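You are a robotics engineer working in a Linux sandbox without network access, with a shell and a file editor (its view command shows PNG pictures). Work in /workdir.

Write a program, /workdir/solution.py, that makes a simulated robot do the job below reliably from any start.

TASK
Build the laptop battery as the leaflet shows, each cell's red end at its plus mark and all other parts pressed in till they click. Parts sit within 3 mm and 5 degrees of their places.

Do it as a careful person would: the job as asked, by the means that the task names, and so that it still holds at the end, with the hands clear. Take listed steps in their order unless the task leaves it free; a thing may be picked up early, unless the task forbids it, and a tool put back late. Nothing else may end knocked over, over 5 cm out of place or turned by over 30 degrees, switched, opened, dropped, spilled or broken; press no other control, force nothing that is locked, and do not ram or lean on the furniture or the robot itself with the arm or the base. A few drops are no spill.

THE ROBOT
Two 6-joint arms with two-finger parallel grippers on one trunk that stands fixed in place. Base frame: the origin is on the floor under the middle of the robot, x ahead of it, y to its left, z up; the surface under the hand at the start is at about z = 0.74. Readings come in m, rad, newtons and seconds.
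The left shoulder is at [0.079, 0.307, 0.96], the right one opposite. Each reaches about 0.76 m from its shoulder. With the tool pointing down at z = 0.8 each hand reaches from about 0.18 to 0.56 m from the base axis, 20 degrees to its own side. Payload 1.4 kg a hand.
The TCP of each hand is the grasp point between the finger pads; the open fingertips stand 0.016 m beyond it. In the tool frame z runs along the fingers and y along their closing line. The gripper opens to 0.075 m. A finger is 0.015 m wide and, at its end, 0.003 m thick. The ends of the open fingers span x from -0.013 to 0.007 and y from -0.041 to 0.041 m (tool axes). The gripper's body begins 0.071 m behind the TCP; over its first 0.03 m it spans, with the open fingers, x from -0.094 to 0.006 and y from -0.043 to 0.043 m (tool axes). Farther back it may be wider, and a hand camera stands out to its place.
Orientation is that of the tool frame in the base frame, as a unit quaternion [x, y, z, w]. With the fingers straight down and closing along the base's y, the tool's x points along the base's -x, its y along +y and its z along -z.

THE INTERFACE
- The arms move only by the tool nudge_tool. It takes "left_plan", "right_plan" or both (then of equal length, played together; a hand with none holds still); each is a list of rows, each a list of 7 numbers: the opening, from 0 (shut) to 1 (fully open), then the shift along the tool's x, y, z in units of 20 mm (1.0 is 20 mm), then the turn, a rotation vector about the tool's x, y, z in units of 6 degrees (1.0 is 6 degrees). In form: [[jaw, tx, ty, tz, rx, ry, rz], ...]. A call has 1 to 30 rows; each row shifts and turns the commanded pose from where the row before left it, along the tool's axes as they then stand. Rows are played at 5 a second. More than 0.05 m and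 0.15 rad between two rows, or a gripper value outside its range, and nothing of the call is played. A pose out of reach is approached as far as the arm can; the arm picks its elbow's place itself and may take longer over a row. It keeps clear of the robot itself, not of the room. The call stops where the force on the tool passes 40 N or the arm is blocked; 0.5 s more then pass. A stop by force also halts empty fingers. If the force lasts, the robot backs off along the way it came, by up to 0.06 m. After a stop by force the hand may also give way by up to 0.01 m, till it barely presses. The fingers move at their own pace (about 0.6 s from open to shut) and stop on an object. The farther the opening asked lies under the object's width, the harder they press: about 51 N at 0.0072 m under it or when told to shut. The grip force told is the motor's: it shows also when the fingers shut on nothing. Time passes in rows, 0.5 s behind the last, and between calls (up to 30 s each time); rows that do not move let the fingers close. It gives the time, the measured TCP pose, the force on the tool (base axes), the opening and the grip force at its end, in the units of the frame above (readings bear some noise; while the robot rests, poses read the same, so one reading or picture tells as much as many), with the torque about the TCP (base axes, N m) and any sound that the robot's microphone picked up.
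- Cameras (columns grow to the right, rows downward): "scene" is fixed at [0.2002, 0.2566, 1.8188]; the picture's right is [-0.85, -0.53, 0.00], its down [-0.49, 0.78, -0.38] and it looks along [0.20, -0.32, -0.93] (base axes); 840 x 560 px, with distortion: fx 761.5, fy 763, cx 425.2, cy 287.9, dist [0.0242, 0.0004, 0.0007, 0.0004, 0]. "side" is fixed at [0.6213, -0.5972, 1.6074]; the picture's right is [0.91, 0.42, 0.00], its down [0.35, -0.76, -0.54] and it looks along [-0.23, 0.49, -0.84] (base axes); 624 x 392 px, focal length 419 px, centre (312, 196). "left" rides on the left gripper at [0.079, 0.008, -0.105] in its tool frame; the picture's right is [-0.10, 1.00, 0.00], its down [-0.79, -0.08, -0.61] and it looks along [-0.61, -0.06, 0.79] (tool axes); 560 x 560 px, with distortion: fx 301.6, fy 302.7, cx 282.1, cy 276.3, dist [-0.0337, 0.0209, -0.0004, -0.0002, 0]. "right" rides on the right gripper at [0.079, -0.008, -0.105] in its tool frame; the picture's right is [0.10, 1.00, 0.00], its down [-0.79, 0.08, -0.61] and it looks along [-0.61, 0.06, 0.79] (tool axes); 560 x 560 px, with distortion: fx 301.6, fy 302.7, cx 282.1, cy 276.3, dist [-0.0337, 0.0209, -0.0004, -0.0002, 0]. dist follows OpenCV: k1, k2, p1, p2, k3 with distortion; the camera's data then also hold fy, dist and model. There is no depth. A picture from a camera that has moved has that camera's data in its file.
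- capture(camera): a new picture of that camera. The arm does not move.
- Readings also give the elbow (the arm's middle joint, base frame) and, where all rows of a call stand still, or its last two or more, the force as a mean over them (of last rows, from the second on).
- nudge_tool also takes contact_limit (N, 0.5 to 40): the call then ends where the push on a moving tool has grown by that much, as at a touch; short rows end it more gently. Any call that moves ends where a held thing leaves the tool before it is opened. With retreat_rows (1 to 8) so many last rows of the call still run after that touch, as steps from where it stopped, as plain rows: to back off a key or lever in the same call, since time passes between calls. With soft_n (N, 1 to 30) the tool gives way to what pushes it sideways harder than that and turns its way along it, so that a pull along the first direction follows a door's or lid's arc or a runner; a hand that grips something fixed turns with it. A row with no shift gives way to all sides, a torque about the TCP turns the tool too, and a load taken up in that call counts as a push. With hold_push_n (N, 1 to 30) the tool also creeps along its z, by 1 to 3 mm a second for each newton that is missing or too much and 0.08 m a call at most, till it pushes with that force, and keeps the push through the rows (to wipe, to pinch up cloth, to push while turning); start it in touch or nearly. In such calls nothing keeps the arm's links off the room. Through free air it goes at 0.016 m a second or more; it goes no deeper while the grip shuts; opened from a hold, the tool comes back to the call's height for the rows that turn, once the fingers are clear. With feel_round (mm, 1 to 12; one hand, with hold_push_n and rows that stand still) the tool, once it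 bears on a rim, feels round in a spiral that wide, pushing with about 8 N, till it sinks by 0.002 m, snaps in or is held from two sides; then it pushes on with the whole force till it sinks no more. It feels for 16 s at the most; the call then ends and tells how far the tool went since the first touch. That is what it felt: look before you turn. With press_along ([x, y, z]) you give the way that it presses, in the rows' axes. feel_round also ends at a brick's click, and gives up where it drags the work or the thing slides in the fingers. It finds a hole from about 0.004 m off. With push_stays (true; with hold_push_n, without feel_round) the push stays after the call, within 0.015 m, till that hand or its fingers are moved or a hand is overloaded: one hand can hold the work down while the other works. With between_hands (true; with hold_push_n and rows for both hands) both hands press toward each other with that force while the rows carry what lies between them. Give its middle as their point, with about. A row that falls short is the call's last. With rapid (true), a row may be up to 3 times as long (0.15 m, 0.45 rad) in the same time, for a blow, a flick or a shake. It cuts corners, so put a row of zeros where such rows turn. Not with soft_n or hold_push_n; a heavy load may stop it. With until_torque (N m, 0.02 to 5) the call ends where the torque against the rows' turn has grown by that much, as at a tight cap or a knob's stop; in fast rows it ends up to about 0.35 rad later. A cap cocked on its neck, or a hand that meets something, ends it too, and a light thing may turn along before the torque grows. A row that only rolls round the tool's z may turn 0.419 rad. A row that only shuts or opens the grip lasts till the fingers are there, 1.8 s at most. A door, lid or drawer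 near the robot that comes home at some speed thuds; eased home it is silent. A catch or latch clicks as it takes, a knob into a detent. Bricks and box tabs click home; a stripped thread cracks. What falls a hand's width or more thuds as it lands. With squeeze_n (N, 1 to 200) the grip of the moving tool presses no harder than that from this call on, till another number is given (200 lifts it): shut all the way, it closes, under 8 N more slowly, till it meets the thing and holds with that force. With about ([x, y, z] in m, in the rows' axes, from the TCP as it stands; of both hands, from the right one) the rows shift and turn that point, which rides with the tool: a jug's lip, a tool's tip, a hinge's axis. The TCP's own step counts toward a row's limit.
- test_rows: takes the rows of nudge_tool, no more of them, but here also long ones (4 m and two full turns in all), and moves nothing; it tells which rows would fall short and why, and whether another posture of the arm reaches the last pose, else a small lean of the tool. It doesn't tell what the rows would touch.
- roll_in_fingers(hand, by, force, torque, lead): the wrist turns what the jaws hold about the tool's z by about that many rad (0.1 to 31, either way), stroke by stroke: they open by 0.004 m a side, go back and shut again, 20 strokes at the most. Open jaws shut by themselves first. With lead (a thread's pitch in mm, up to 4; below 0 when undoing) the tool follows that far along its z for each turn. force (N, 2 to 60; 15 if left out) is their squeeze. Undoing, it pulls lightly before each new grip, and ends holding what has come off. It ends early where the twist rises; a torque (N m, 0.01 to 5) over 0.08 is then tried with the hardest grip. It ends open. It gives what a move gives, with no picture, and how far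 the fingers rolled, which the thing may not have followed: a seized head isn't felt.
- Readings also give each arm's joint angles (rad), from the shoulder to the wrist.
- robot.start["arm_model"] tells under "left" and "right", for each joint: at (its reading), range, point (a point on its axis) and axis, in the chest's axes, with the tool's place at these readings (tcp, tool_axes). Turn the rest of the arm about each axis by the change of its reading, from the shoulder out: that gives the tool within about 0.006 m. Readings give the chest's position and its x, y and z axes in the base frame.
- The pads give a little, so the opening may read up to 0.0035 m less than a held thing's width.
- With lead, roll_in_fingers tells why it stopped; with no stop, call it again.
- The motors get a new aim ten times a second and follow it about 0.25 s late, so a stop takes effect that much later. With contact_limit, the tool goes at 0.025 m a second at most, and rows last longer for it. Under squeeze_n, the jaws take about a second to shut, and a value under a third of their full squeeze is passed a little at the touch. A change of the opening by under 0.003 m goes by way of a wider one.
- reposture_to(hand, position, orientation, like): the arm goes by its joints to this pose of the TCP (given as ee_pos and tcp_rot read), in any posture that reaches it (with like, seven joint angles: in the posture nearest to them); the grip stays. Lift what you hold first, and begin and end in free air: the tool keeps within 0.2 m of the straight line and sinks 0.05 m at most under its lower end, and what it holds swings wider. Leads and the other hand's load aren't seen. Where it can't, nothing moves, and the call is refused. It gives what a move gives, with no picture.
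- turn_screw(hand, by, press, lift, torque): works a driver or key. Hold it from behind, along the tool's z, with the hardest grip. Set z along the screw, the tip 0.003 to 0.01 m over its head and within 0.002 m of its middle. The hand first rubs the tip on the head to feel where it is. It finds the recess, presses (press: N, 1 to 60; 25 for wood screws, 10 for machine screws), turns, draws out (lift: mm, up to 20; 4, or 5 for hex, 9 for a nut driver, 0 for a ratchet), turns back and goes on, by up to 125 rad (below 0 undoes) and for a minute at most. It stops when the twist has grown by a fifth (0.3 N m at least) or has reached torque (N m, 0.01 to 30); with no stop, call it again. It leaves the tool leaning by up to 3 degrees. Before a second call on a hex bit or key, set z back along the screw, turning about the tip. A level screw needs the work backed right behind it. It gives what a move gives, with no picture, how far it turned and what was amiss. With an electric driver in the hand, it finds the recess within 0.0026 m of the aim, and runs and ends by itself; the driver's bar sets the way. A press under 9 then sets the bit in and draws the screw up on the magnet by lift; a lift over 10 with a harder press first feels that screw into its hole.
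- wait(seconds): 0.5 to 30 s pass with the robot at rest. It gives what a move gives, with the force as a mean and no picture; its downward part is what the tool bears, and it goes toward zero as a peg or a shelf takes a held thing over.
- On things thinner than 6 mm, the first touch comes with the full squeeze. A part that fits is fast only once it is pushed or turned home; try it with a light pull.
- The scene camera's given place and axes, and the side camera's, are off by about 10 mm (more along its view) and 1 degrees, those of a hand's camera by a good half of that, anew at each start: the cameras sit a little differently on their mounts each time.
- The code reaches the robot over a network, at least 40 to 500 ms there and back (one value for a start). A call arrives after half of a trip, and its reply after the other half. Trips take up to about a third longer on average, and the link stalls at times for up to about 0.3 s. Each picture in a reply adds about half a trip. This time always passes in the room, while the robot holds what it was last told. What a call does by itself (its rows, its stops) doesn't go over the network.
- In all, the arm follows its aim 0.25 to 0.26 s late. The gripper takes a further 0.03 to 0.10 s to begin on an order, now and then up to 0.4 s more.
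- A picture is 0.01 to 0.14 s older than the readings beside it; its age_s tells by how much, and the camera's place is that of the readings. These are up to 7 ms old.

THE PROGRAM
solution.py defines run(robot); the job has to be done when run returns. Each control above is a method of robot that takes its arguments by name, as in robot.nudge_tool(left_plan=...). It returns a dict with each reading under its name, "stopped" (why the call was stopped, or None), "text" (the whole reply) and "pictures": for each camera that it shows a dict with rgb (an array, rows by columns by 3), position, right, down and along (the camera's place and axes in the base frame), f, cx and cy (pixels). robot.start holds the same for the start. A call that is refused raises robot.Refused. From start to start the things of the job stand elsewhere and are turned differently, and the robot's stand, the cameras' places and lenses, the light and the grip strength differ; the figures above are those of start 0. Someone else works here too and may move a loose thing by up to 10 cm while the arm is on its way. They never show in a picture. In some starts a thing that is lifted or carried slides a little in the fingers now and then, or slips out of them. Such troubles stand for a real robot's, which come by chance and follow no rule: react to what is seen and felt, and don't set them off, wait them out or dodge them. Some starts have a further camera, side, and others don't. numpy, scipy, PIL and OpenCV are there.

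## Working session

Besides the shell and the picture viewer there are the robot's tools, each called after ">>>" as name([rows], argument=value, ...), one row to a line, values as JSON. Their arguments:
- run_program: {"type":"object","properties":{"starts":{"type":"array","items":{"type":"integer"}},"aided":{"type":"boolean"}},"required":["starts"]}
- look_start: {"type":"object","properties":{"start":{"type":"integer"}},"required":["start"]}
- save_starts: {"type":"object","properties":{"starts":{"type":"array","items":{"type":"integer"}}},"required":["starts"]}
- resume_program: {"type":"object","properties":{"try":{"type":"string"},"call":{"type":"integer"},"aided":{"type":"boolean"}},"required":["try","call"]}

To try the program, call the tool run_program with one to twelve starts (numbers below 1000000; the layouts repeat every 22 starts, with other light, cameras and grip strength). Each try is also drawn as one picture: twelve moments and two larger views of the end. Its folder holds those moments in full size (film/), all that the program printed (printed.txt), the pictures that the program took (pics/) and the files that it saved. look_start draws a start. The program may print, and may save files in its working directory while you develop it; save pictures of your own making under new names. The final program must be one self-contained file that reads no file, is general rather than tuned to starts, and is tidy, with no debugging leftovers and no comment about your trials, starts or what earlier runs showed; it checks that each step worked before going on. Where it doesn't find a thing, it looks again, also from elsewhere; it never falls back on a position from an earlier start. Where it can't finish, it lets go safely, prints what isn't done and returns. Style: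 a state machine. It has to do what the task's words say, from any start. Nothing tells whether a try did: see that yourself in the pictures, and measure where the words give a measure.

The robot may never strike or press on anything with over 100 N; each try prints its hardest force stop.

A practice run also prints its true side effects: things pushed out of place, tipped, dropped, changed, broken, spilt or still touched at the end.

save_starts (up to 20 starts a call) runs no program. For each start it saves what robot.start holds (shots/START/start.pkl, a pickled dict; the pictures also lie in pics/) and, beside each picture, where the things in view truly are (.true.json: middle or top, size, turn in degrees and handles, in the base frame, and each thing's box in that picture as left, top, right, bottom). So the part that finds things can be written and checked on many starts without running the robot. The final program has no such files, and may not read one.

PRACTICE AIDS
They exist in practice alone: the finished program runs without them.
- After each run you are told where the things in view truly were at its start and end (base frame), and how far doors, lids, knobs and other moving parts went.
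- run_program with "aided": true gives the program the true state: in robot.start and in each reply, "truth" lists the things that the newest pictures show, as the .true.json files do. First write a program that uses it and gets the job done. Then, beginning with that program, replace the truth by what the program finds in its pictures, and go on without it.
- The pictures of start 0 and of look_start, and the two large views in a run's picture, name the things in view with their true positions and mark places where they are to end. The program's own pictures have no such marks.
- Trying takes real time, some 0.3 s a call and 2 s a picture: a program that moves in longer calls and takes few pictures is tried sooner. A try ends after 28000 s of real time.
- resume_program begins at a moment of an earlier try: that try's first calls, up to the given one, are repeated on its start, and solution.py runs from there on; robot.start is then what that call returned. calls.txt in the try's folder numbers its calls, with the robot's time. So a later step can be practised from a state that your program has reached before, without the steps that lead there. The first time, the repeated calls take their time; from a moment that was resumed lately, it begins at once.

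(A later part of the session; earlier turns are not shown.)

```bash
cd /workdir; cat src/m_job.py
```

```text
# ---------------------------------------------------------------- the job

class GiveUp(Exception):
    """The job cannot be finished."""


HERE = np.eye(4)
SIDES = {"left": 1, "right": -1}
DRILL = (((-0.04, 0.06, 0.15), 0, 0), ((-0.01, 0.08, 0.08), -90, 0), ((0.0, 0.0, 0.06), -40, 10),
         ((0.0, 0.05, 0.06), 0, 20), ((0.0, 0.10, 0.07), 45, 0), ((0.0, 0.03, 0.06), -90, 20))
SWEEP = ([(x, 0.1) for x in (-0.15, 0.0, 0.13, 0.25)] + [(x, 0.3) for x in (0.25, 0.13, 0.0, -0.15)]
         + [(x, 0.46) for x in (-0.13, 0.0, 0.13)])
FINE = np.r_[0.5 * MM, 0.5 * MM, 1.2 * MM, 0.7 * DEGREE, 0.7 * DEGREE, 0.3 * DEGREE]
COARSE = FINE * [2.5, 2.5, 1, 2, 2, 4]
SURE, SLIDE = 0.25, 2 * MM


def proud(kind, offset):
    """How far the highest end of a part stands over its seat, from its pose relative to the seat."""
    return offset[2, 3] + abs(offset[2, :2]) @ kind.size[:2] / 2


def misfit(kind, offset):
    """How far the ends of a part lie beside or over their places, from its pose relative to the seat."""
    ends = np.outer((-0.5, 0.5), kind.size * [1, 0, 0])
    return np.linalg.norm(np.maximum(apply(offset, ends) - ends, [-1, -1, 0]), axis=1).max()


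class Workplace:
    """The arms, what is known of the things before them, and the skills that the states are made of."""

    def __init__(self, robot):
        self.robot, self.estimate, self.ear = robot, Estimate(), Ear()
        self.arms = [Arm(robot, hand, self.estimate, self.ear) for hand in ("left", "right")]
        self.estimate.share([arm.calibration.span for arm in self.arms], doubt(40, 40, 8, 0.3, 0.3, 5))
        self.jig, self.tray, self.mark = (Mark(self.estimate) for _ in range(3))
        self.table, self.loose, self.fitted = None, [], []
        self.pick, self.hold, self.mistaken, self.failures, self.demand = None, None, [], [], 1.0

    # ------------------------------------------------------------ what stands where

    def built(self, frame=HERE):
        return [(TRAY, frame)] + [(seat.kind.shape, frame @ seat.pose) for seat in self.fitted]

    def bodies(self, but=None):
        loose = [(part.kind.shape, part.pose) for part in self.loose if part is not but]
        return self.built(self.tray.pose) + [(JIG, self.jig.pose)] + loose

    def around(self, but=None):
        return Surroundings(self.table, self.bodies(but), self.failures)

    def held_pose(self):
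        return self.arm.pose @ inv(self.hold)

    def holding(self):
        width = self.pick.width
        return max(0.4 * width, width - 4.5 * MM) < self.arm.opening < width + 2 * MM

    # ------------------------------------------------------------ moving about

    def use(self, arm):
        """Work with this arm from now on, the other one parked."""
        if arm is not self.arm:
            self.park()
            self.arm = arm

    def park(self):
        side = SIDES[self.arm.hand]
        self.travel(pose(pointing(side * 35), (0.24, side * 0.43, TABLE_Z + 0.23)))

    def travel(self, goal):
        """Go to a pose by the lowest way that clears all things."""
        arm, start = self.arm, self.arm.pose
        points = finger_points(max(arm.opening, arm.jaw * FULL_OPENING))
        if self.hold is not None:
            points = np.vstack([points, apply(inv(self.hold), self.pick.part.kind.shape.corners)])
        ways = []
        for height in (0.055, 0.08, 0.11, 0.15) if self.table else (0.15,):
            ends = [arm.within_reach(shifted(T, UP * max(TABLE_Z + height - apply(T, points)[:, 2].min(), 0))) for T in (start, goal)]
            first, last = arm.kin.solve(arm.calibration.as_read(np.array(ends)))
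            way = np.array([arm.calibration.true_pose(first + s * (last - first), 0 * first) for s in np.linspace(0, 1, 25)])
            cost = 100 * height + 1000 * max(-arm.room(way).min(), 0)
            if self.table:
                lowest = placed(way, points)[..., 2].min() - TABLE_Z
                cost += self.around().cost(way, points, 0.015).max() + 2000 * max(0.045 - lowest, 0)
            ways.append((cost, ends))
        up, over = min(ways, key=lambda way: way[0])[1]
        if gap(start, up)[0] > 4 * MM:
            arm.line(up, 0.02)
        if gap(over, goal)[0] > 4 * MM:
            arm.swing(over)
            arm.line(goal, 0.02)
        else:
            arm.swing(goal)

    def rise(self, height):
        self.arm.line(self.arm.within_reach(shifted(self.arm.pose, UP * height)))

    def vantage(self, arm, point, height, turn=0.0, ahead=1.0):
        """A pose from which the camera sees a point of the table from that height, as steeply as it can."""
        roll, pitch = choices(np.arange(-90, 91, 15.0), np.arange(-20, 41, 5.0))
        R = pointing(np.angle(complex(*(point - arm.kin.base)[:2]), deg=True) + roll, pitch)
        sight = R @ arm.mount[:3, :3] @ [0.0, -0.35, 1.0]
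        poses = pose(R, point + sight * height / sight[:, 2:] - R @ arm.mount[:3, 3])
        cost = abs(pitch + 10) + 0.2 * abs(roll - turn) + 1e3 * (arm.room(poses) < 0.1) + 1e3 * (poses[:, 0, 3] > ahead)
        if self.table:
            cost += 40 * self.around().cost(poses, finger_points(FULL_OPENING), 0.02)
        return poses[cost.argmin()] if cost.min() < 1e3 else None

    # ------------------------------------------------------------ looking

    def look(self, others=()):
        """A picture by the working hand, which also brings the tray's place and the calibration up to date."""
        view, others = self.arm.look(), list(others)
        if self.hold is not None:
            others.append((self.pick.part.kind.shape, self.held_pose()))
        self.estimate.observe(self.arm, view, self.tray, self.built(), [(JIG, self.jig.pose)] + others, 0, 0.45)
        self.estimate.observe(self.arm, view, self.jig, [(JIG, HERE)], self.built(self.tray.pose) + others, 0, 0.45)
        say("  look", untwist(inv(self.jig.pose) @ self.tray.pose)[[0, 1, 5]] * [1e3, 1e3, 57.3], view=view)
        return view

    def look_at(self, point, height, turn):
        """A picture of a point of the table by the handier arm, or None if it cannot take one."""
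        arm = min(self.arms, key=lambda arm: np.linalg.norm((point - arm.kin.base)[:2]) + 0.1 * (arm is not self.arm))
        T = self.vantage(arm, np.r_[point[:2], TABLE_Z], height, turn)
        if T is None:
            return None
        self.use(arm)
        arm.jaw = 1.0
        self.travel(T)
        return self.look()

    def lock_on(self, guess, first):
        """Find the tray with the working hand's camera, from several places if need be."""
        arm = self.arm
        views = [View(self.robot.start["pictures"][arm.hand])]
        for turn, x, y, height in ((0, 0, 0, 0.3), (-25, 0, 0.05, 0.36), (25, 0.1, 0, 0.4), (0, -0.1, 0.1, 0.4), (0, 0, -0.1, 0.4)):
            T = self.vantage(arm, guess + (x, SIDES[arm.hand] * y, 0), height, turn)
            if T is None:
                continue
            self.travel(T)
            view = arm.look()
            views.append(view)
            arm.mount, share = fit_mount(views, arm.told_mount, arm.opening)
            view.T, view.hidden = arm.pose @ arm.mount, gripper_mask(view, arm.mount, arm.opening)
            if share < 0.5 or len(views) < 3:
                continue
            T, share = find_tray(view, 3.0)
            say("  tray", arm.hand, share, T[:3, 3], yaw_of(T))
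            if share > 0.55 and (first or gap(T, self.jig.pose)[0] < 0.1 and gap(T, self.jig.pose)[1] < 0.5):
                if first:
                    self.jig.put(pose(rot_z(yaw_of(T)), (*T[:2, 3], TABLE_Z + TRAY_FLOOR)), 0, 0)
                    self.tray.put(self.jig.pose, 0.5 * MM, 0.2 * DEGREE)
                self.estimate.take(arm, self.jig, inv(arm.pose) @ T, np.linalg.inv(doubt(2, 2, 2, 0.7, 0.7, 0.7)))
                return
        raise GiveUp("the tray is not in sight")

    def calibrate(self):
        """Look at the tray from many postures, so as to learn the arm's faults and the camera's colours."""
        arm, side, balances = self.arm, SIDES[self.arm.hand], []
        for (x, y, z), yaw, pitch in DRILL:
            T = arm.within_reach(pose(pointing(side * yaw, pitch), np.r_[self.jig.pose[:2, 3], TABLE_Z] + (x, side * y, z)))
            if arm.room(T) > 0.04:
                arm.swing(T)
                balances.append(colour_balance(self.look(), self.jig.pose))
        arm.balance = np.nanmedian(balances, 0)

    def spot_parts(self, kind, views, count, rests):
        """Add up to so many parts of a kind, resting in one of these ways, that the views show and that are not yet known."""
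        table, parts, least = self.table, [], SURE * self.demand
        unlikely = (table.jig if kind.directed else table.bulky) | (table.heights > 0.03)
        for barred, demand in ((unlikely, least), (table.jig | ~unlikely | ~table.grown(table.mat, 0.025), 2 * SURE)):

            def allowed(places):
                return ~table.at(barred | table.beyond, places) & ~covered(self.loose + parts + self.mistaken, places, 5 * MM)

            found = [(sure * (0.55 if kind.pale and table.at(table.grown(table.racks, 0.004), T[:3, 3]) else 1), T)
                     for rest in rests for sure, T in find_parts(kind, views, count, allowed, rest)]
            found.sort(key=lambda fit: -fit[0])
            say("  found", kind.name, *[np.r_[sure, T[:2, 3], T[2, 2]] for sure, T in found[:count + 2]])
            parts += [Part(kind, table.resting(kind, T), doubtful=sure < 2 * least) for sure, T in found[:count - len(parts)] if sure > demand]
            if len(parts) == count or kind.pale and self.demand == 1:
                break
        self.loose += parts
        return parts

    def locate(self, reach=0.0):
        """Measure where the part to be picked lies; false if it is not there. With a reach, it is sought and judged anew."""
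        arm, part = self.arm, self.pick.part
        kind, view = part.kind, self.look([(part.kind.shape, part.pose)])
        others, T = self.bodies(part), self.mark.pose
        sure, seen = fit_part(view, kind, T, others)
        if reach and sure < 0.7:
            for rest in kind.rests if sure < 0.5 else kind.rests[1:]:
                U = self.table.resting(kind, self.mark.pose @ pose(rest)) if rest is not kind.rests[0] else self.mark.pose
                fit = fit_part(view, kind, match_part(view, kind, U, reach, np.arange(-24, 25, 8)), others)
                if U[2, 2] > -0.5 and fit[0] > sure + 0.15 * (rest is not kind.rests[0]):
                    (sure, seen), T = fit, U
        say("  locate", sure, untwist(inv(self.mark.pose) @ seen) * ([1e3] * 3 + [57.3] * 3), shown=[(kind.shape, seen)])
        if reach and sure < (1.6 if kind is PAD else 1) * SURE * self.demand:
            return False
        if sure > SURE / 2 and (gap(seen, self.mark.pose)[0] > 4 * MM or gap(seen, self.mark.pose)[1] > 5 * DEGREE):
            turn = rotvec(seen[:3, :3] @ T[:3, :3].T)[2]
            self.mark.put(pose(rot_z(turn) @ T[:3, :3], view.on_plane(view.project(seen[:3, 3]), T[2, 3])), 4 * MM, 5 * DEGREE)
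        in_tool = inv(arm.pose) @ self.mark.pose
        ray = unit(in_tool[:3, 3] - arm.mount[:3, 3])
        noise = carry(in_tool) @ doubt(0.1, 0.1, 0.1, 0.5, 0.5, 0.5) @ carry(in_tool).T
        noise[:3, :3] += np.outer(ray, ray) * (8 * MM) ** 2
        share = self.estimate.observe(arm, view, self.mark, [(kind.shape, HERE)], others, noise, 0.4)
        say("  share", share)
        part.pose = self.mark.pose
        return sure > SURE / 2 or share > 0.6

    def watch_hold(self):
        """Look at the held part and note where it sits in the fingers; gives how far it has slid along their pads.

        The depth and tilt of a small part do not show from here, so they stay as they were when it was gripped."""
        view, kind, P = self.look(), self.pick.part.kind, self.held_pose()
        view.T = self.arm.pose @ self.arm.mount
        across = self.arm.pose[:3, 1]
        up = P[:3, abs(P[2, :3]).argmax()] if kind is not CELL else np.cross(P[:3, 0], across)
        frame = pose(np.c_[unit(np.cross(across, up)), across, unit(np.cross(np.cross(across, up), across))], P[:3, 3])
        rest = (0.4, 2, 1, 1.5, 0.4) if kind is LID else (0.3, 0.02, 0.1, 0.05, 0.3)
        fits = [fit_motion(view, [(kind.shape, P)], self.bodies(), frame, doubt(size, *rest), reaches)
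                for size, reaches in ((0.7, [2, 2]), (3, [10, 4, 2]))]
        M, share, _ = fits[int(fits[1][2][0, 0] > 1.6 * fits[0][2][0, 0])]
        say("  hold", share, untwist(inv(frame) @ M @ frame) * ([1e3] * 3 + [57.3] * 3), [round(f[2][0, 0] * 1e-6) for f in fits], shown=[(kind.shape, M @ P)])
        if share < 0.12:
            return np.inf
        self.hold = inv(M @ P) @ self.arm.pose
        return 0.0 if kind is LID else abs((inv(frame) @ M @ frame)[0, 3])

    def inspect(self, seat):
        """How sure a new picture makes it that the seat's part is there, and its pose relative to the seat."""
        view = self.look([(seat.kind.shape, self.tray.pose @ seat.pose)])
        T = self.tray.pose @ seat.pose
        sure, seen = fit_part(view, seat.kind, T, self.bodies())
        say("  inspect", sure, untwist(inv(T) @ seen) * ([1e3] * 3 + [57.3] * 3), shown=[(seat.kind.shape, seen)])
        return sure, inv(T) @ seen

    # ------------------------------------------------------------ touching

    def lower(self, goal, height):
        """Bring the held part down to that height over the goal, if nothing stops it; gives the height reached."""
        self.arm.line(shifted(goal @ self.hold, UP * height), 0.003, push=(0, 0, 0))
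        say("  lowered", goal=goal)
        return self.held_pose()[2, 3] - goal[2, 3]

    def sinks(self, goal):
        """Whether the held part, going down from where it is, passes the rim and gets to where it is let go."""
        kind = self.pick.part.kind
        for height in sorted({max(kind.rim - 5.5 * MM, kind.drop), kind.drop}, reverse=True):
            nearer = shifted(goal, (self.held_pose() - goal)[:3, 3] * [0.5, 0.5, 0])
            caught = self.lower(nearer, height) > min(height + 2.7 * MM, kind.rim - 1.5 * MM)
            if caught or self.unclicked() < 0:
                return self.unclicked() < 0
        return True

    def rub(self, goal, ways):
        """Slide the held part along the rim under a light weight, in each of some ways; true when it sinks in."""
        arm, landed, force = self.arm, self.held_pose()[2, 3], 0.7
        for way in ways:
            for _ in range(5):
                offset = (self.held_pose() - goal)[:3, 3] @ way
                if offset > 1.7 * MM:
                    break
                aim = shifted(goal, way * (offset + MM) + UP * (landed - MM - goal[2, 3])) @ self.hold
                arm.play(arm.joints([blend(arm.pose, aim, s) for s in (0.5, 1)]), [way * force * s - 2.5 * UP for s in (0.7, 1)])
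                say("  rub", way * force, goal=goal)
                if self.unclicked() < 0 or self.held_pose()[2, 3] < landed - 1.8 * MM:
< truncated lines 274-385 >
...      self.use(arm)
            self.lock_on(guess, first)
            self.calibrate()
            guess = np.r_[self.jig.pose[:2, 3], TABLE_Z]
            for x, y in SWEEP:
                T = self.vantage(arm, guess + (x, SIDES[arm.hand] * y, 0), 0.28 if y < 0.4 else 0.32, ahead=guess[0] + 0.14)
                if T is not None:
                    self.travel(T)
                    views.append(self.look())
        say("  views", views=views)
        self.table = Table(views, self.jig.pose)
        kinds = [seat.kind for seat in self.seats]
        self.table.racks &= ~covered(self.spot_parts(LID, views, 1, LID.rests), self.table.grid, 5 * MM)
        for kind in dict.fromkeys(kind for kind in kinds if kind is not LID):
            self.spot_parts(kind, views, kinds.count(kind), kind.rests[:1])
        self.table.carve(views, [(part.kind.shape, part.pose) for part in self.loose])
        return self.choose

    def choose(self):
        """Pick the part, the arm and the grip for the next seat."""
        if self.unclicked() > 0 and not any(part.askew for part in self.loose):
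            return self.mend
        if not self.seats:
            return self.finish
        seat, self.tries, self.pick, self.lost_at = self.seats[0], self.tries + 1, None, None
        if self.tries > 20:
            raise GiveUp(f"the {seat.kind.name} would not go in")
        bound = 300.0
        for part in [part for part in self.loose if part.askew] or self.loose:
            for arm in sorted(self.arms, key=lambda arm: arm is not self.arm) if part.kind is seat.kind else ():
                change = 3 * (arm is not self.arm)
                pick = Pick(arm, part, seat, self.tray.pose, self.around(part), bound - change)
                if pick.cost < bound - change:
                    self.pick, bound = pick, pick.cost + change
        say("  pick", pick=self.pick)
        return self.approach if self.pick else self.search

    def sweep(self, points):
        """Look at points of the table in turn, till a new part of the kind that is needed shows; true if one does."""
        kind, views = self.seats[0].kind, []
        for number, point in enumerate(points):
            view = self.look_at(point, 0.27, 40 * (-1) ** (number + self.tries))
            if view:
                views = views[-3:] + [view.without([(part.kind.shape, part.pose) for part in self.loose])]
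                if number and self.spot_parts(kind, views, 1, kind.rests):
                    return True
        return False

    def search(self):
        """Look for a part of the kind that is needed, round the place where one was lost."""
        if self.lost_at is not None and self.sweep([self.lost_at] * 2):
            return self.choose
        return self.search_tray

    def search_tray(self):
        """Look whether such a part has fallen on the tray, or into one of its seats."""
        kind = self.seats[0].kind
        points = apply(self.tray.pose, np.outer((0.09, 0.03, -0.03, -0.09), (0, SIDES[self.arm.hand], 0)))
        views = [self.look_at(point, 0.19, 0) for point in points]
        sure, T = find_stray(kind, [view for view in views if view], self.tray.pose, self.bodies())
        say("  stray", sure, *([] if T is None else [untwist(inv(self.tray.pose) @ T) * ([1e3] * 3 + [57.3] * 3)]), shown=[] if T is None else [(kind.shape, T)])
        if sure < SURE * self.demand:
            return self.search_table
        for seat, way in [(seat, way) for seat in self.seats if seat.kind is kind for way in seat.ways]:
            offset = inv(self.tray.pose @ way) @ T
            if misfit(kind, offset) < 7 * MM and offset[2, 2] > 0.9:
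                self.seats.insert(0, self.seats.pop(self.seats.index(seat)))
                self.way = way
                self.stand_over(seat, [0], 0.01, 0.03)
                return self.check
        self.loose.append(Part(kind, T, askew=True))
        return self.choose

    def search_table(self):
        """Look all over the table; if that is in vain, be content with less likeness the next time."""
        middle = self.jig.pose[:3, 3]
        near = middle if self.lost_at is None else self.lost_at
        points = [middle + (x, side * y, 0) for x, y in SWEEP for side in (1, -1) if y < 0.4]
        if not self.sweep(sorted(points, key=lambda point: np.linalg.norm(point - near))):
            self.mistaken, self.demand, self.tries = [], 0.75 * self.demand, self.tries + 4
        return self.choose

    def lose(self, place):
        """Strike the part that was to be picked off the list, and seek it round that place."""
        self.loose, self.hold, self.lost_at = [part for part in self.loose if part is not self.pick.part], None, place
        return self.search

    def approach(self):
        """Bring the open hand over the part and make sure that it is still there."""
        pick, before = self.pick, self.pick.part.pose
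        self.use(pick.arm)
        self.arm.jaw = pick.opening / FULL_OPENING
        self.mark.put(before, 5 * MM, 5 * DEGREE)
        self.travel(backed(before @ pick.grip, 0.05))
        if not self.locate(0.015):
            self.mistaken += [pick.part] if pick.part.kind.pale else []
            return self.lose(before[:3, 3])
        moved, turned = gap(before, pick.part.pose)
        return self.choose if moved > 0.01 or turned > 12 * DEGREE else self.grip

    def grip(self):
        """Lower the fingers round the part, shut them and lift it."""
        arm, pick, part = self.arm, self.pick, self.pick.part
        clear = (part.kind.size[2] - part.kind.lift + 7 * MM) / -(part.pose @ pick.grip)[2, 2]
        arm.line(backed(part.pose @ pick.grip, clear))
        if not self.locate():
            arm.line(backed(arm.pose, 0.04))
            return self.lose(part.pose[:3, 3])
        goal = shifted(part.pose @ pick.grip, UP * min(part.snags, 2) * 1.5 * MM)
        arm.settle(backed(goal, clear), COARSE, tries=2)
        arm.line(goal, 0.004)
        arm.settle(goal, COARSE, tries=2)
        if gap(arm.pose, goal)[0] > 7 * MM:
            raise Jolt("the fingers do not get round the part")
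        arm.relax()
        arm.settle(goal, 2 * COARSE, tries=1)
        arm.set_opening(0, 5)
        arm.set_opening(0)
        say("  gripped", arm.opening, untwist(inv(goal) @ arm.pose) * ([1e3] * 3 + [57.3] * 3))
        return self.lift if self.holding() else self.let_lie

    def lift(self):
        """Try whether what is gripped comes up, and see how it sits in the fingers."""
        arm, pick, part, start = self.arm, self.pick, self.pick.part, self.arm.pose
        arm.line(arm.within_reach(shifted(start, UP * 0.014)), push=(0, 0, 0))
        say("  lifted", (arm.pose - start)[:3, 3] * 1e3, arm.force)
        if arm.pose[2, 3] < start[2, 3] + 6 * MM:
            arm.line(start, push=(0, 0, 0))
            return self.let_lie
        seen = inv(start) @ part.pose
        across = seen[:3, pick.axis]
        seen = pose(rot(np.cross(across * np.sign(across[1]), (0, 1, 0)))) @ shifted(seen, (0, 0, -0.012))
        self.hold = inv(shifted(seen, (0, -seen[1, 3], 0.011 if part.kind is CELL else 0.012)))
        self.loose.remove(part)
        self.rise(0.016)
        slid = self.watch_hold()
        return self.carry if pick.direct and not part.askew and slid < 1.75 * SLIDE else self.set_down

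    def let_lie(self):
        """Open the fingers again, which have shut on nothing or on something that is fast."""
        part = self.pick.part
        snagged, part.snags = self.holding(), part.snags + 1
        self.arm.set_opening(self.pick.opening)
        self.arm.line(backed(self.arm.pose, 0.04))
        self.failures.append(part.pose @ self.pick.grip)
        if snagged and part.snags < 3 - part.doubtful:
            return self.choose
        self.mistaken += [part] if snagged and part.kind.pale else []
        return self.lose(part.pose[:3, 3])

    def carry(self):
        """Take the part over its seat."""
        seat = self.seats[0]
        costs = seating_costs(self.arm, seat, self.tray.pose, self.hold[None], self.around())[0]
        if costs.min() > 3 * DETOUR:
            return self.set_down
        self.way, self.attempts, self.pops = seat.ways[costs.argmin()], 0, self.ear.pops
        self.travel(shifted(self.tray.pose @ self.way @ self.hold, UP * (seat.kind.rim + 0.02)))
        return self.insert if self.watch_hold() < SLIDE else self.set_down

    def insert(self):
        """Aim the part at its seat and let it in; where it catches on the rim, feel for the opening."""
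        arm, kind = self.arm, self.seats[0].kind
        self.attempts += 1
        hover = max(kind.rim + 2 * MM, kind.drop)
        arm.line(shifted(self.tray.pose @ self.way @ self.hold, UP * (hover + 5 * MM)), 0.006)
        if self.watch_hold() > SLIDE or self.attempts > 4:
            return self.set_down
        goal = self.tray.pose @ self.way
        arm.line(shifted(goal @ self.hold, UP * (hover + MM)), 0.004)
        arm.settle(shifted(goal @ self.hold, UP * hover), FINE, inv(self.hold)[:3, 3], 3)
        say("  settled", goal=goal)
        self.tray.loosen(1.5 * MM, 0.6 * DEGREE)
        if kind.drop > kind.rim or self.sinks(goal):
            return self.release
        miss = (inv(goal) @ self.held_pose())[:2, 3]
        along, across = (-np.sign(miss[k] + 1e-9) * goal[:3, k] * [1, 1, 0] for k in (0, 1))
        ways = [across, along, -across, -along] if abs(miss[1]) > 0.4 * abs(miss[0]) else [along, across, -along, -across]
        return self.release if self.rub(goal, ways[:2 * self.attempts]) else self.insert

    def release(self):
        """Let the part go in its seat."""
        kind = self.seats[0].kind
        self.arm.relax()
        height = (self.held_pose() - self.tray.pose @ self.way)[2, 3]
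        if kind.drop < kind.rim and height > kind.drop + 3.5 * MM and self.unclicked() >= 0:
            return self.insert
        self.let_go(kind.slack, max(kind.size[2] - kind.lift + 0.014, 0.02))
        return self.check

    def set_down(self):
        """Stand the part on a free spot of the mat, to be gripped anew."""
        arm, part = self.arm, self.pick.part
        spot = free_spot(self.pick, self.hold, self.seats[0], self.arms, self.tray.pose, self.around())
        if spot is None:
            raise GiveUp(f"there is no room to put the {part.kind.name} down")
        self.travel(shifted(spot @ self.hold, UP * 0.03))
        self.watch_hold()
        arm.line(shifted(spot @ self.hold, UP * 0.008))
        self.lower(spot, -4 * MM)
        arm.relax()
        if self.held_pose()[2, 3] > spot[2, 3] + 3 * MM:
            self.lower(spot, -2 * MM)
        left = self.held_pose()
        self.let_go(0.01, 0.03)
        self.loose.append(Part(part.kind, pose(spot[:3, :3], (*left[:2, 3], spot[2, 3]))))
        return self.choose

    def check(self):
        """See that the part stands in its seat."""
        seat = self.seats[0]
        sure, offset = self.inspect(seat)
        if seat.kind is LID:
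            for _ in range(2):
                self.square(seat)
                sure, offset = self.inspect(seat)
                if proud(seat.kind, offset) < 4 * MM:
                    break
            if proud(seat.kind, offset) > 4 * MM or self.unclicked() > 0:
                return self.take_back
            return self.tick_off if self.unclicked() < 0 else self.press
        near = sure > SURE / 2 and np.linalg.norm(offset[:2, 3]) < 6 * MM
        if seat.kind is not CELL:
            return self.tick_off if self.unclicked() < 0 else self.press if near else self.take_back
        if sure < SURE or misfit(CELL, offset) > 3 * MM:
            self.tap(seat, 0, (4, 7))
            sure, offset = self.inspect(seat)
        return self.tick_off if sure > SURE / 2 and misfit(CELL, offset) < 4.5 * MM else self.take_back

    def press(self):
        """Press the part in till it clicks."""
        seat = self.seats[0]
        end = min(max(seat.kind.size[0] / 2 - 0.012, 0), 0.06)
        for along, forces in ((0, (6, 11, 16)), (-end, (8, 16)), (end, (8, 16)), (0, (12, 24))):
            if self.tap(seat, along, forces) or self.unclicked() < 0:
                return self.tick_off
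            self.inspect(seat)
        if self.ear.pops > self.pops and seat.kind is not LID:
            self.press_again(seat, 1)
        return self.tick_off if self.unclicked() < 0 else self.take_back

    def mend(self):
        """Press in again what has popped loose."""
        self.press_again(self.fitted[-1])
        if self.unclicked() > 0:
            print("A part was heard to pop loose, but none clicked when pressed again.")
            self.ear.snaps += self.unclicked()
        return self.choose

    def take_back(self):
        """Count a part that is not home as loose again."""
        seat = self.seats[0]
        self.loose.append(Part(seat.kind, shifted(self.tray.pose @ self.way, UP * 3 * MM), askew=True))
        return self.choose

    def tick_off(self):
        self.fitted.append(self.seats.pop(0))
        self.tries, self.failures, self.mistaken, self.demand = 0, [], [], 1.0
        return self.choose

    def recover(self):
        """Go on after a move that was stopped."""
        self.jolts += 1
        if self.jolts > 40 or self.table is None:
            raise GiveUp("the arm keeps being stopped")
        if self.hold is not None and not self.holding():
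            return self.lose(self.arm.pose[:3, 3])
        picking = self.pick and self.pick.part in self.loose
        self.failures += [self.pick.part.pose @ self.pick.grip if picking else self.arm.pose] * 2
        if self.hold is None and self.arm.jaw == 0 and self.arm.opening > 2 * MM:
            self.arm.set_opening(self.arm.opening + 0.01)
        self.rise(0.03)
        return self.choose if self.hold is None else self.set_down

    def abandon(self):
        """Put down what is held, take the hand away and tell what is left to do."""
        print("Not done:", ", ".join(seat.kind.name for seat in self.seats))
        for step in (self.set_down, self.put_on_tray, self.park):
            try:
                if self.hold is not None or step == self.park:
                    step()
            except (GiveUp, Jolt, self.robot.Refused, ValueError) as trouble:
                print(f"While letting go: {trouble}.")
        return None

    def put_on_tray(self):
        """With no room elsewhere, lay the held part on the tray over its seat."""
        goal = self.tray.pose @ self.seats[0].pose
        goal = pose(self.held_pose()[:3, :3], goal[:3, 3])
        self.travel(shifted(goal @ self.hold, UP * 0.04))
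        self.lower(goal, self.seats[0].kind.rim)
        self.let_go(0.01, 0.04)

    def finish(self):
        self.park()
        print("The battery is built.")
        return None


def say(*words, **more):
    pass


def run(robot):
    job = Job(robot)
    job.run(job.survey)
```

```bash
cd /workdir; sed -n 272,390p src/m_job.py
```

```text
                say("  rub", way * force, goal=goal)
                if self.unclicked() < 0 or self.held_pose()[2, 3] < landed - 1.8 * MM:
                    return self.unclicked() < 0 or self.sinks(goal)
                force += 0.4
            force = max(0.7, force - 0.8)
        return False

    def let_go(self, slack, height):
        """Open the fingers and draw them off."""
        self.hold = None
        self.arm.set_opening(self.pick.width + slack)
        say("  opened")
        self.rise(height)

    def stand_over(self, seat, alongs, height, opening, turns=(0, 180)):
        """Bring the handier arm over a seat; gives the pose at which the fingertips are that high over its middle."""
        along, turn, pitch = choices(alongs, turns, np.arange(-36, 37, 6))
        frame = self.tray.pose @ seat.pose
        R = pointing(yaw_of(frame) / DEGREE + turn, pitch)
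        poses = pose(R, apply(frame, np.c_[along, 0 * along, height + 0 * along])) @ pose(None, -fingertip(R))
        cost = 0.25 * abs(pitch) + 100 * abs(along) + self.around().cost(shifted(poses, UP * 3 * MM), finger_points(opening), 1.5 * MM)
        change = 14 * np.minimum(np.linalg.norm(R - self.arm.pose[:3, :3], axis=(1, 2)), 1)
        costs = np.array([cost + reach_cost(arm, poses, shifted(poses, UP * 0.04)) + (change if arm is self.arm else 20) for arm in self.arms])
        if not np.isfinite(costs.min()):
            raise Jolt("out of reach")
        hand, best = np.unravel_index(costs.argmin(), costs.shape)
        in_tray = inv(self.tray.pose) @ poses[best]
        self.use(self.arms[hand])
        self.arm.jaw = opening / FULL_OPENING
        over = pose(poses[best, :3, :3], (*poses[best, :2, 3], max(poses[best, 2, 3], frame[2, 3]) + 0.028))
        if gap(self.arm.pose, over)[0] > 0.025 or gap(self.arm.pose, over)[1] > 0.15:
            self.travel(over)
            self.look([] if seat in self.fitted else [(seat.kind.shape, frame)])
        return self.tray.pose @ in_tray

    def tap(self, seat, along, forces):
        """Press on the seat's part with the shut fingertips, harder and harder; true if it clicks."""
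        fast = self.ear.fast
        T = self.stand_over(seat, [along], seat.kind.size[2] / 2, 0.0, range(0, 360, 30 if seat.kind is LID else 180))
        arm, tip = self.arm, fingertip(T)
        arm.line(shifted(T, UP * (min(seat.kind.rim, 8 * MM) + 4 * MM)))
        if arm.opening > 2 * MM:
            arm.set_opening(0)
        arm.line(shifted(T, UP * 5 * MM), 0.004, push=(0, 0, 0))
        if np.linalg.norm((apply(arm.pose, tip) - apply(T, tip))[:2]) > 1.5 * MM:
            arm.settle(shifted(T, UP * 6 * MM), COARSE * [1, 1, 2, 1, 1, 1], tip, 2)
        arm.line(T, 0.003, push=-UP)
        for force in forces:
            arm.play(arm.joints([T]) * 2, [-UP * force] * 2)
            say("  tap", force, (apply(arm.pose, tip) - apply(T, tip)) * 1e3)
            if self.ear.fast > fast:
                break
        arm.play(arm.joints([T]) * 2, [-UP * force / 2, 0 * UP])
        self.tray.loosen(0.7 * MM, 0.3 * DEGREE)
        self.rise(0.02)
        say("  tapped")
        return self.ear.fast > fast

    def square(self, seat):
        """Pinch the lid and the tray under it together: their sides come flush, and the lid drops over the parts."""
        T = self.stand_over(seat, (0, -0.025, 0.025, -0.05, 0.05), 3.5 * MM - seat.pose[2, 3], 0.072)
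        self.arm.line(T, 0.006)
        self.arm.settle(T, COARSE, tries=2)
        self.arm.set_opening(0, 6)
        say("  pinched", self.arm.opening)
        self.arm.set_opening(0.072)
        self.tray.loosen(1.5 * MM, 0.6 * DEGREE)
        self.rise(0.04)

    def unclicked(self):
        """How many of the fitted parts have popped loose, going by the sounds."""
        return sum(seat.kind is not CELL for seat in self.fitted) - self.ear.fast

    def press_again(self, last, spare=0):
        """Press on the fitted parts, those nearest to a seat first, till as many have clicked as should, and some to spare."""
        kinds = [seat.kind for seat in self.fitted]
        open_to_view = self.fitted[kinds.index(LID) if LID in kinds else 0:]
        near = sorted((seat for seat in open_to_view if seat.kind is not CELL), key=last.distance)
        for seat, force in [(seat, force) for force in (7, 9, 9) for seat in near]:
            for _ in range(3):
                pops = self.ear.pops
                if self.unclicked() + spare > 0:
                    say("  again", seat.kind.name, seat.pose[1, 3] * 1e3)
                    self.tap(seat, 0, [force])
                if self.ear.pops == pops:
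                    break


class Job(Workplace):
    """The state machine. Each state is a method that returns the next state, or None at the end."""

    def __init__(self, robot):
        super().__init__(robot)
        self.seats, self.way, self.lost_at = list(LEAFLET), None, None
        self.tries = self.attempts = self.jolts = self.pops = 0

    def run(self, state):
        while state:
            say("STATE", state.__name__, job=self)
            try:
                state = state()
            except GiveUp as reason:
                print(f"Giving up: {reason}.")
                state = self.abandon
            except (Jolt, self.robot.Refused, ValueError) as trouble:
                say("  JOLT", repr(trouble), trouble=trouble)
                state = self.recover

    def survey(self):
        """Find the tray, calibrate each arm on it and look over the table."""
        T, share = find_tray(View(self.robot.start["pictures"]["scene"]), 0.7)
        guess, views = np.r_[T[:2, 3] if share > 0.55 else (0.42, 0.0), TABLE_Z], []
        for first, arm in zip((True, False), self.arms[::-1]):
            self.use(arm)
            self.lock_on(guess, first)
            self.calibrate()
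            guess = np.r_[self.jig.pose[:2, 3], TABLE_Z]
            for x, y in SWEEP:
                T = self.vantage(arm, guess + (x, SIDES[arm.hand] * y, 0), 0.28 if y < 0.4 else 0.32, ahead=guess[0] + 0.14)
```

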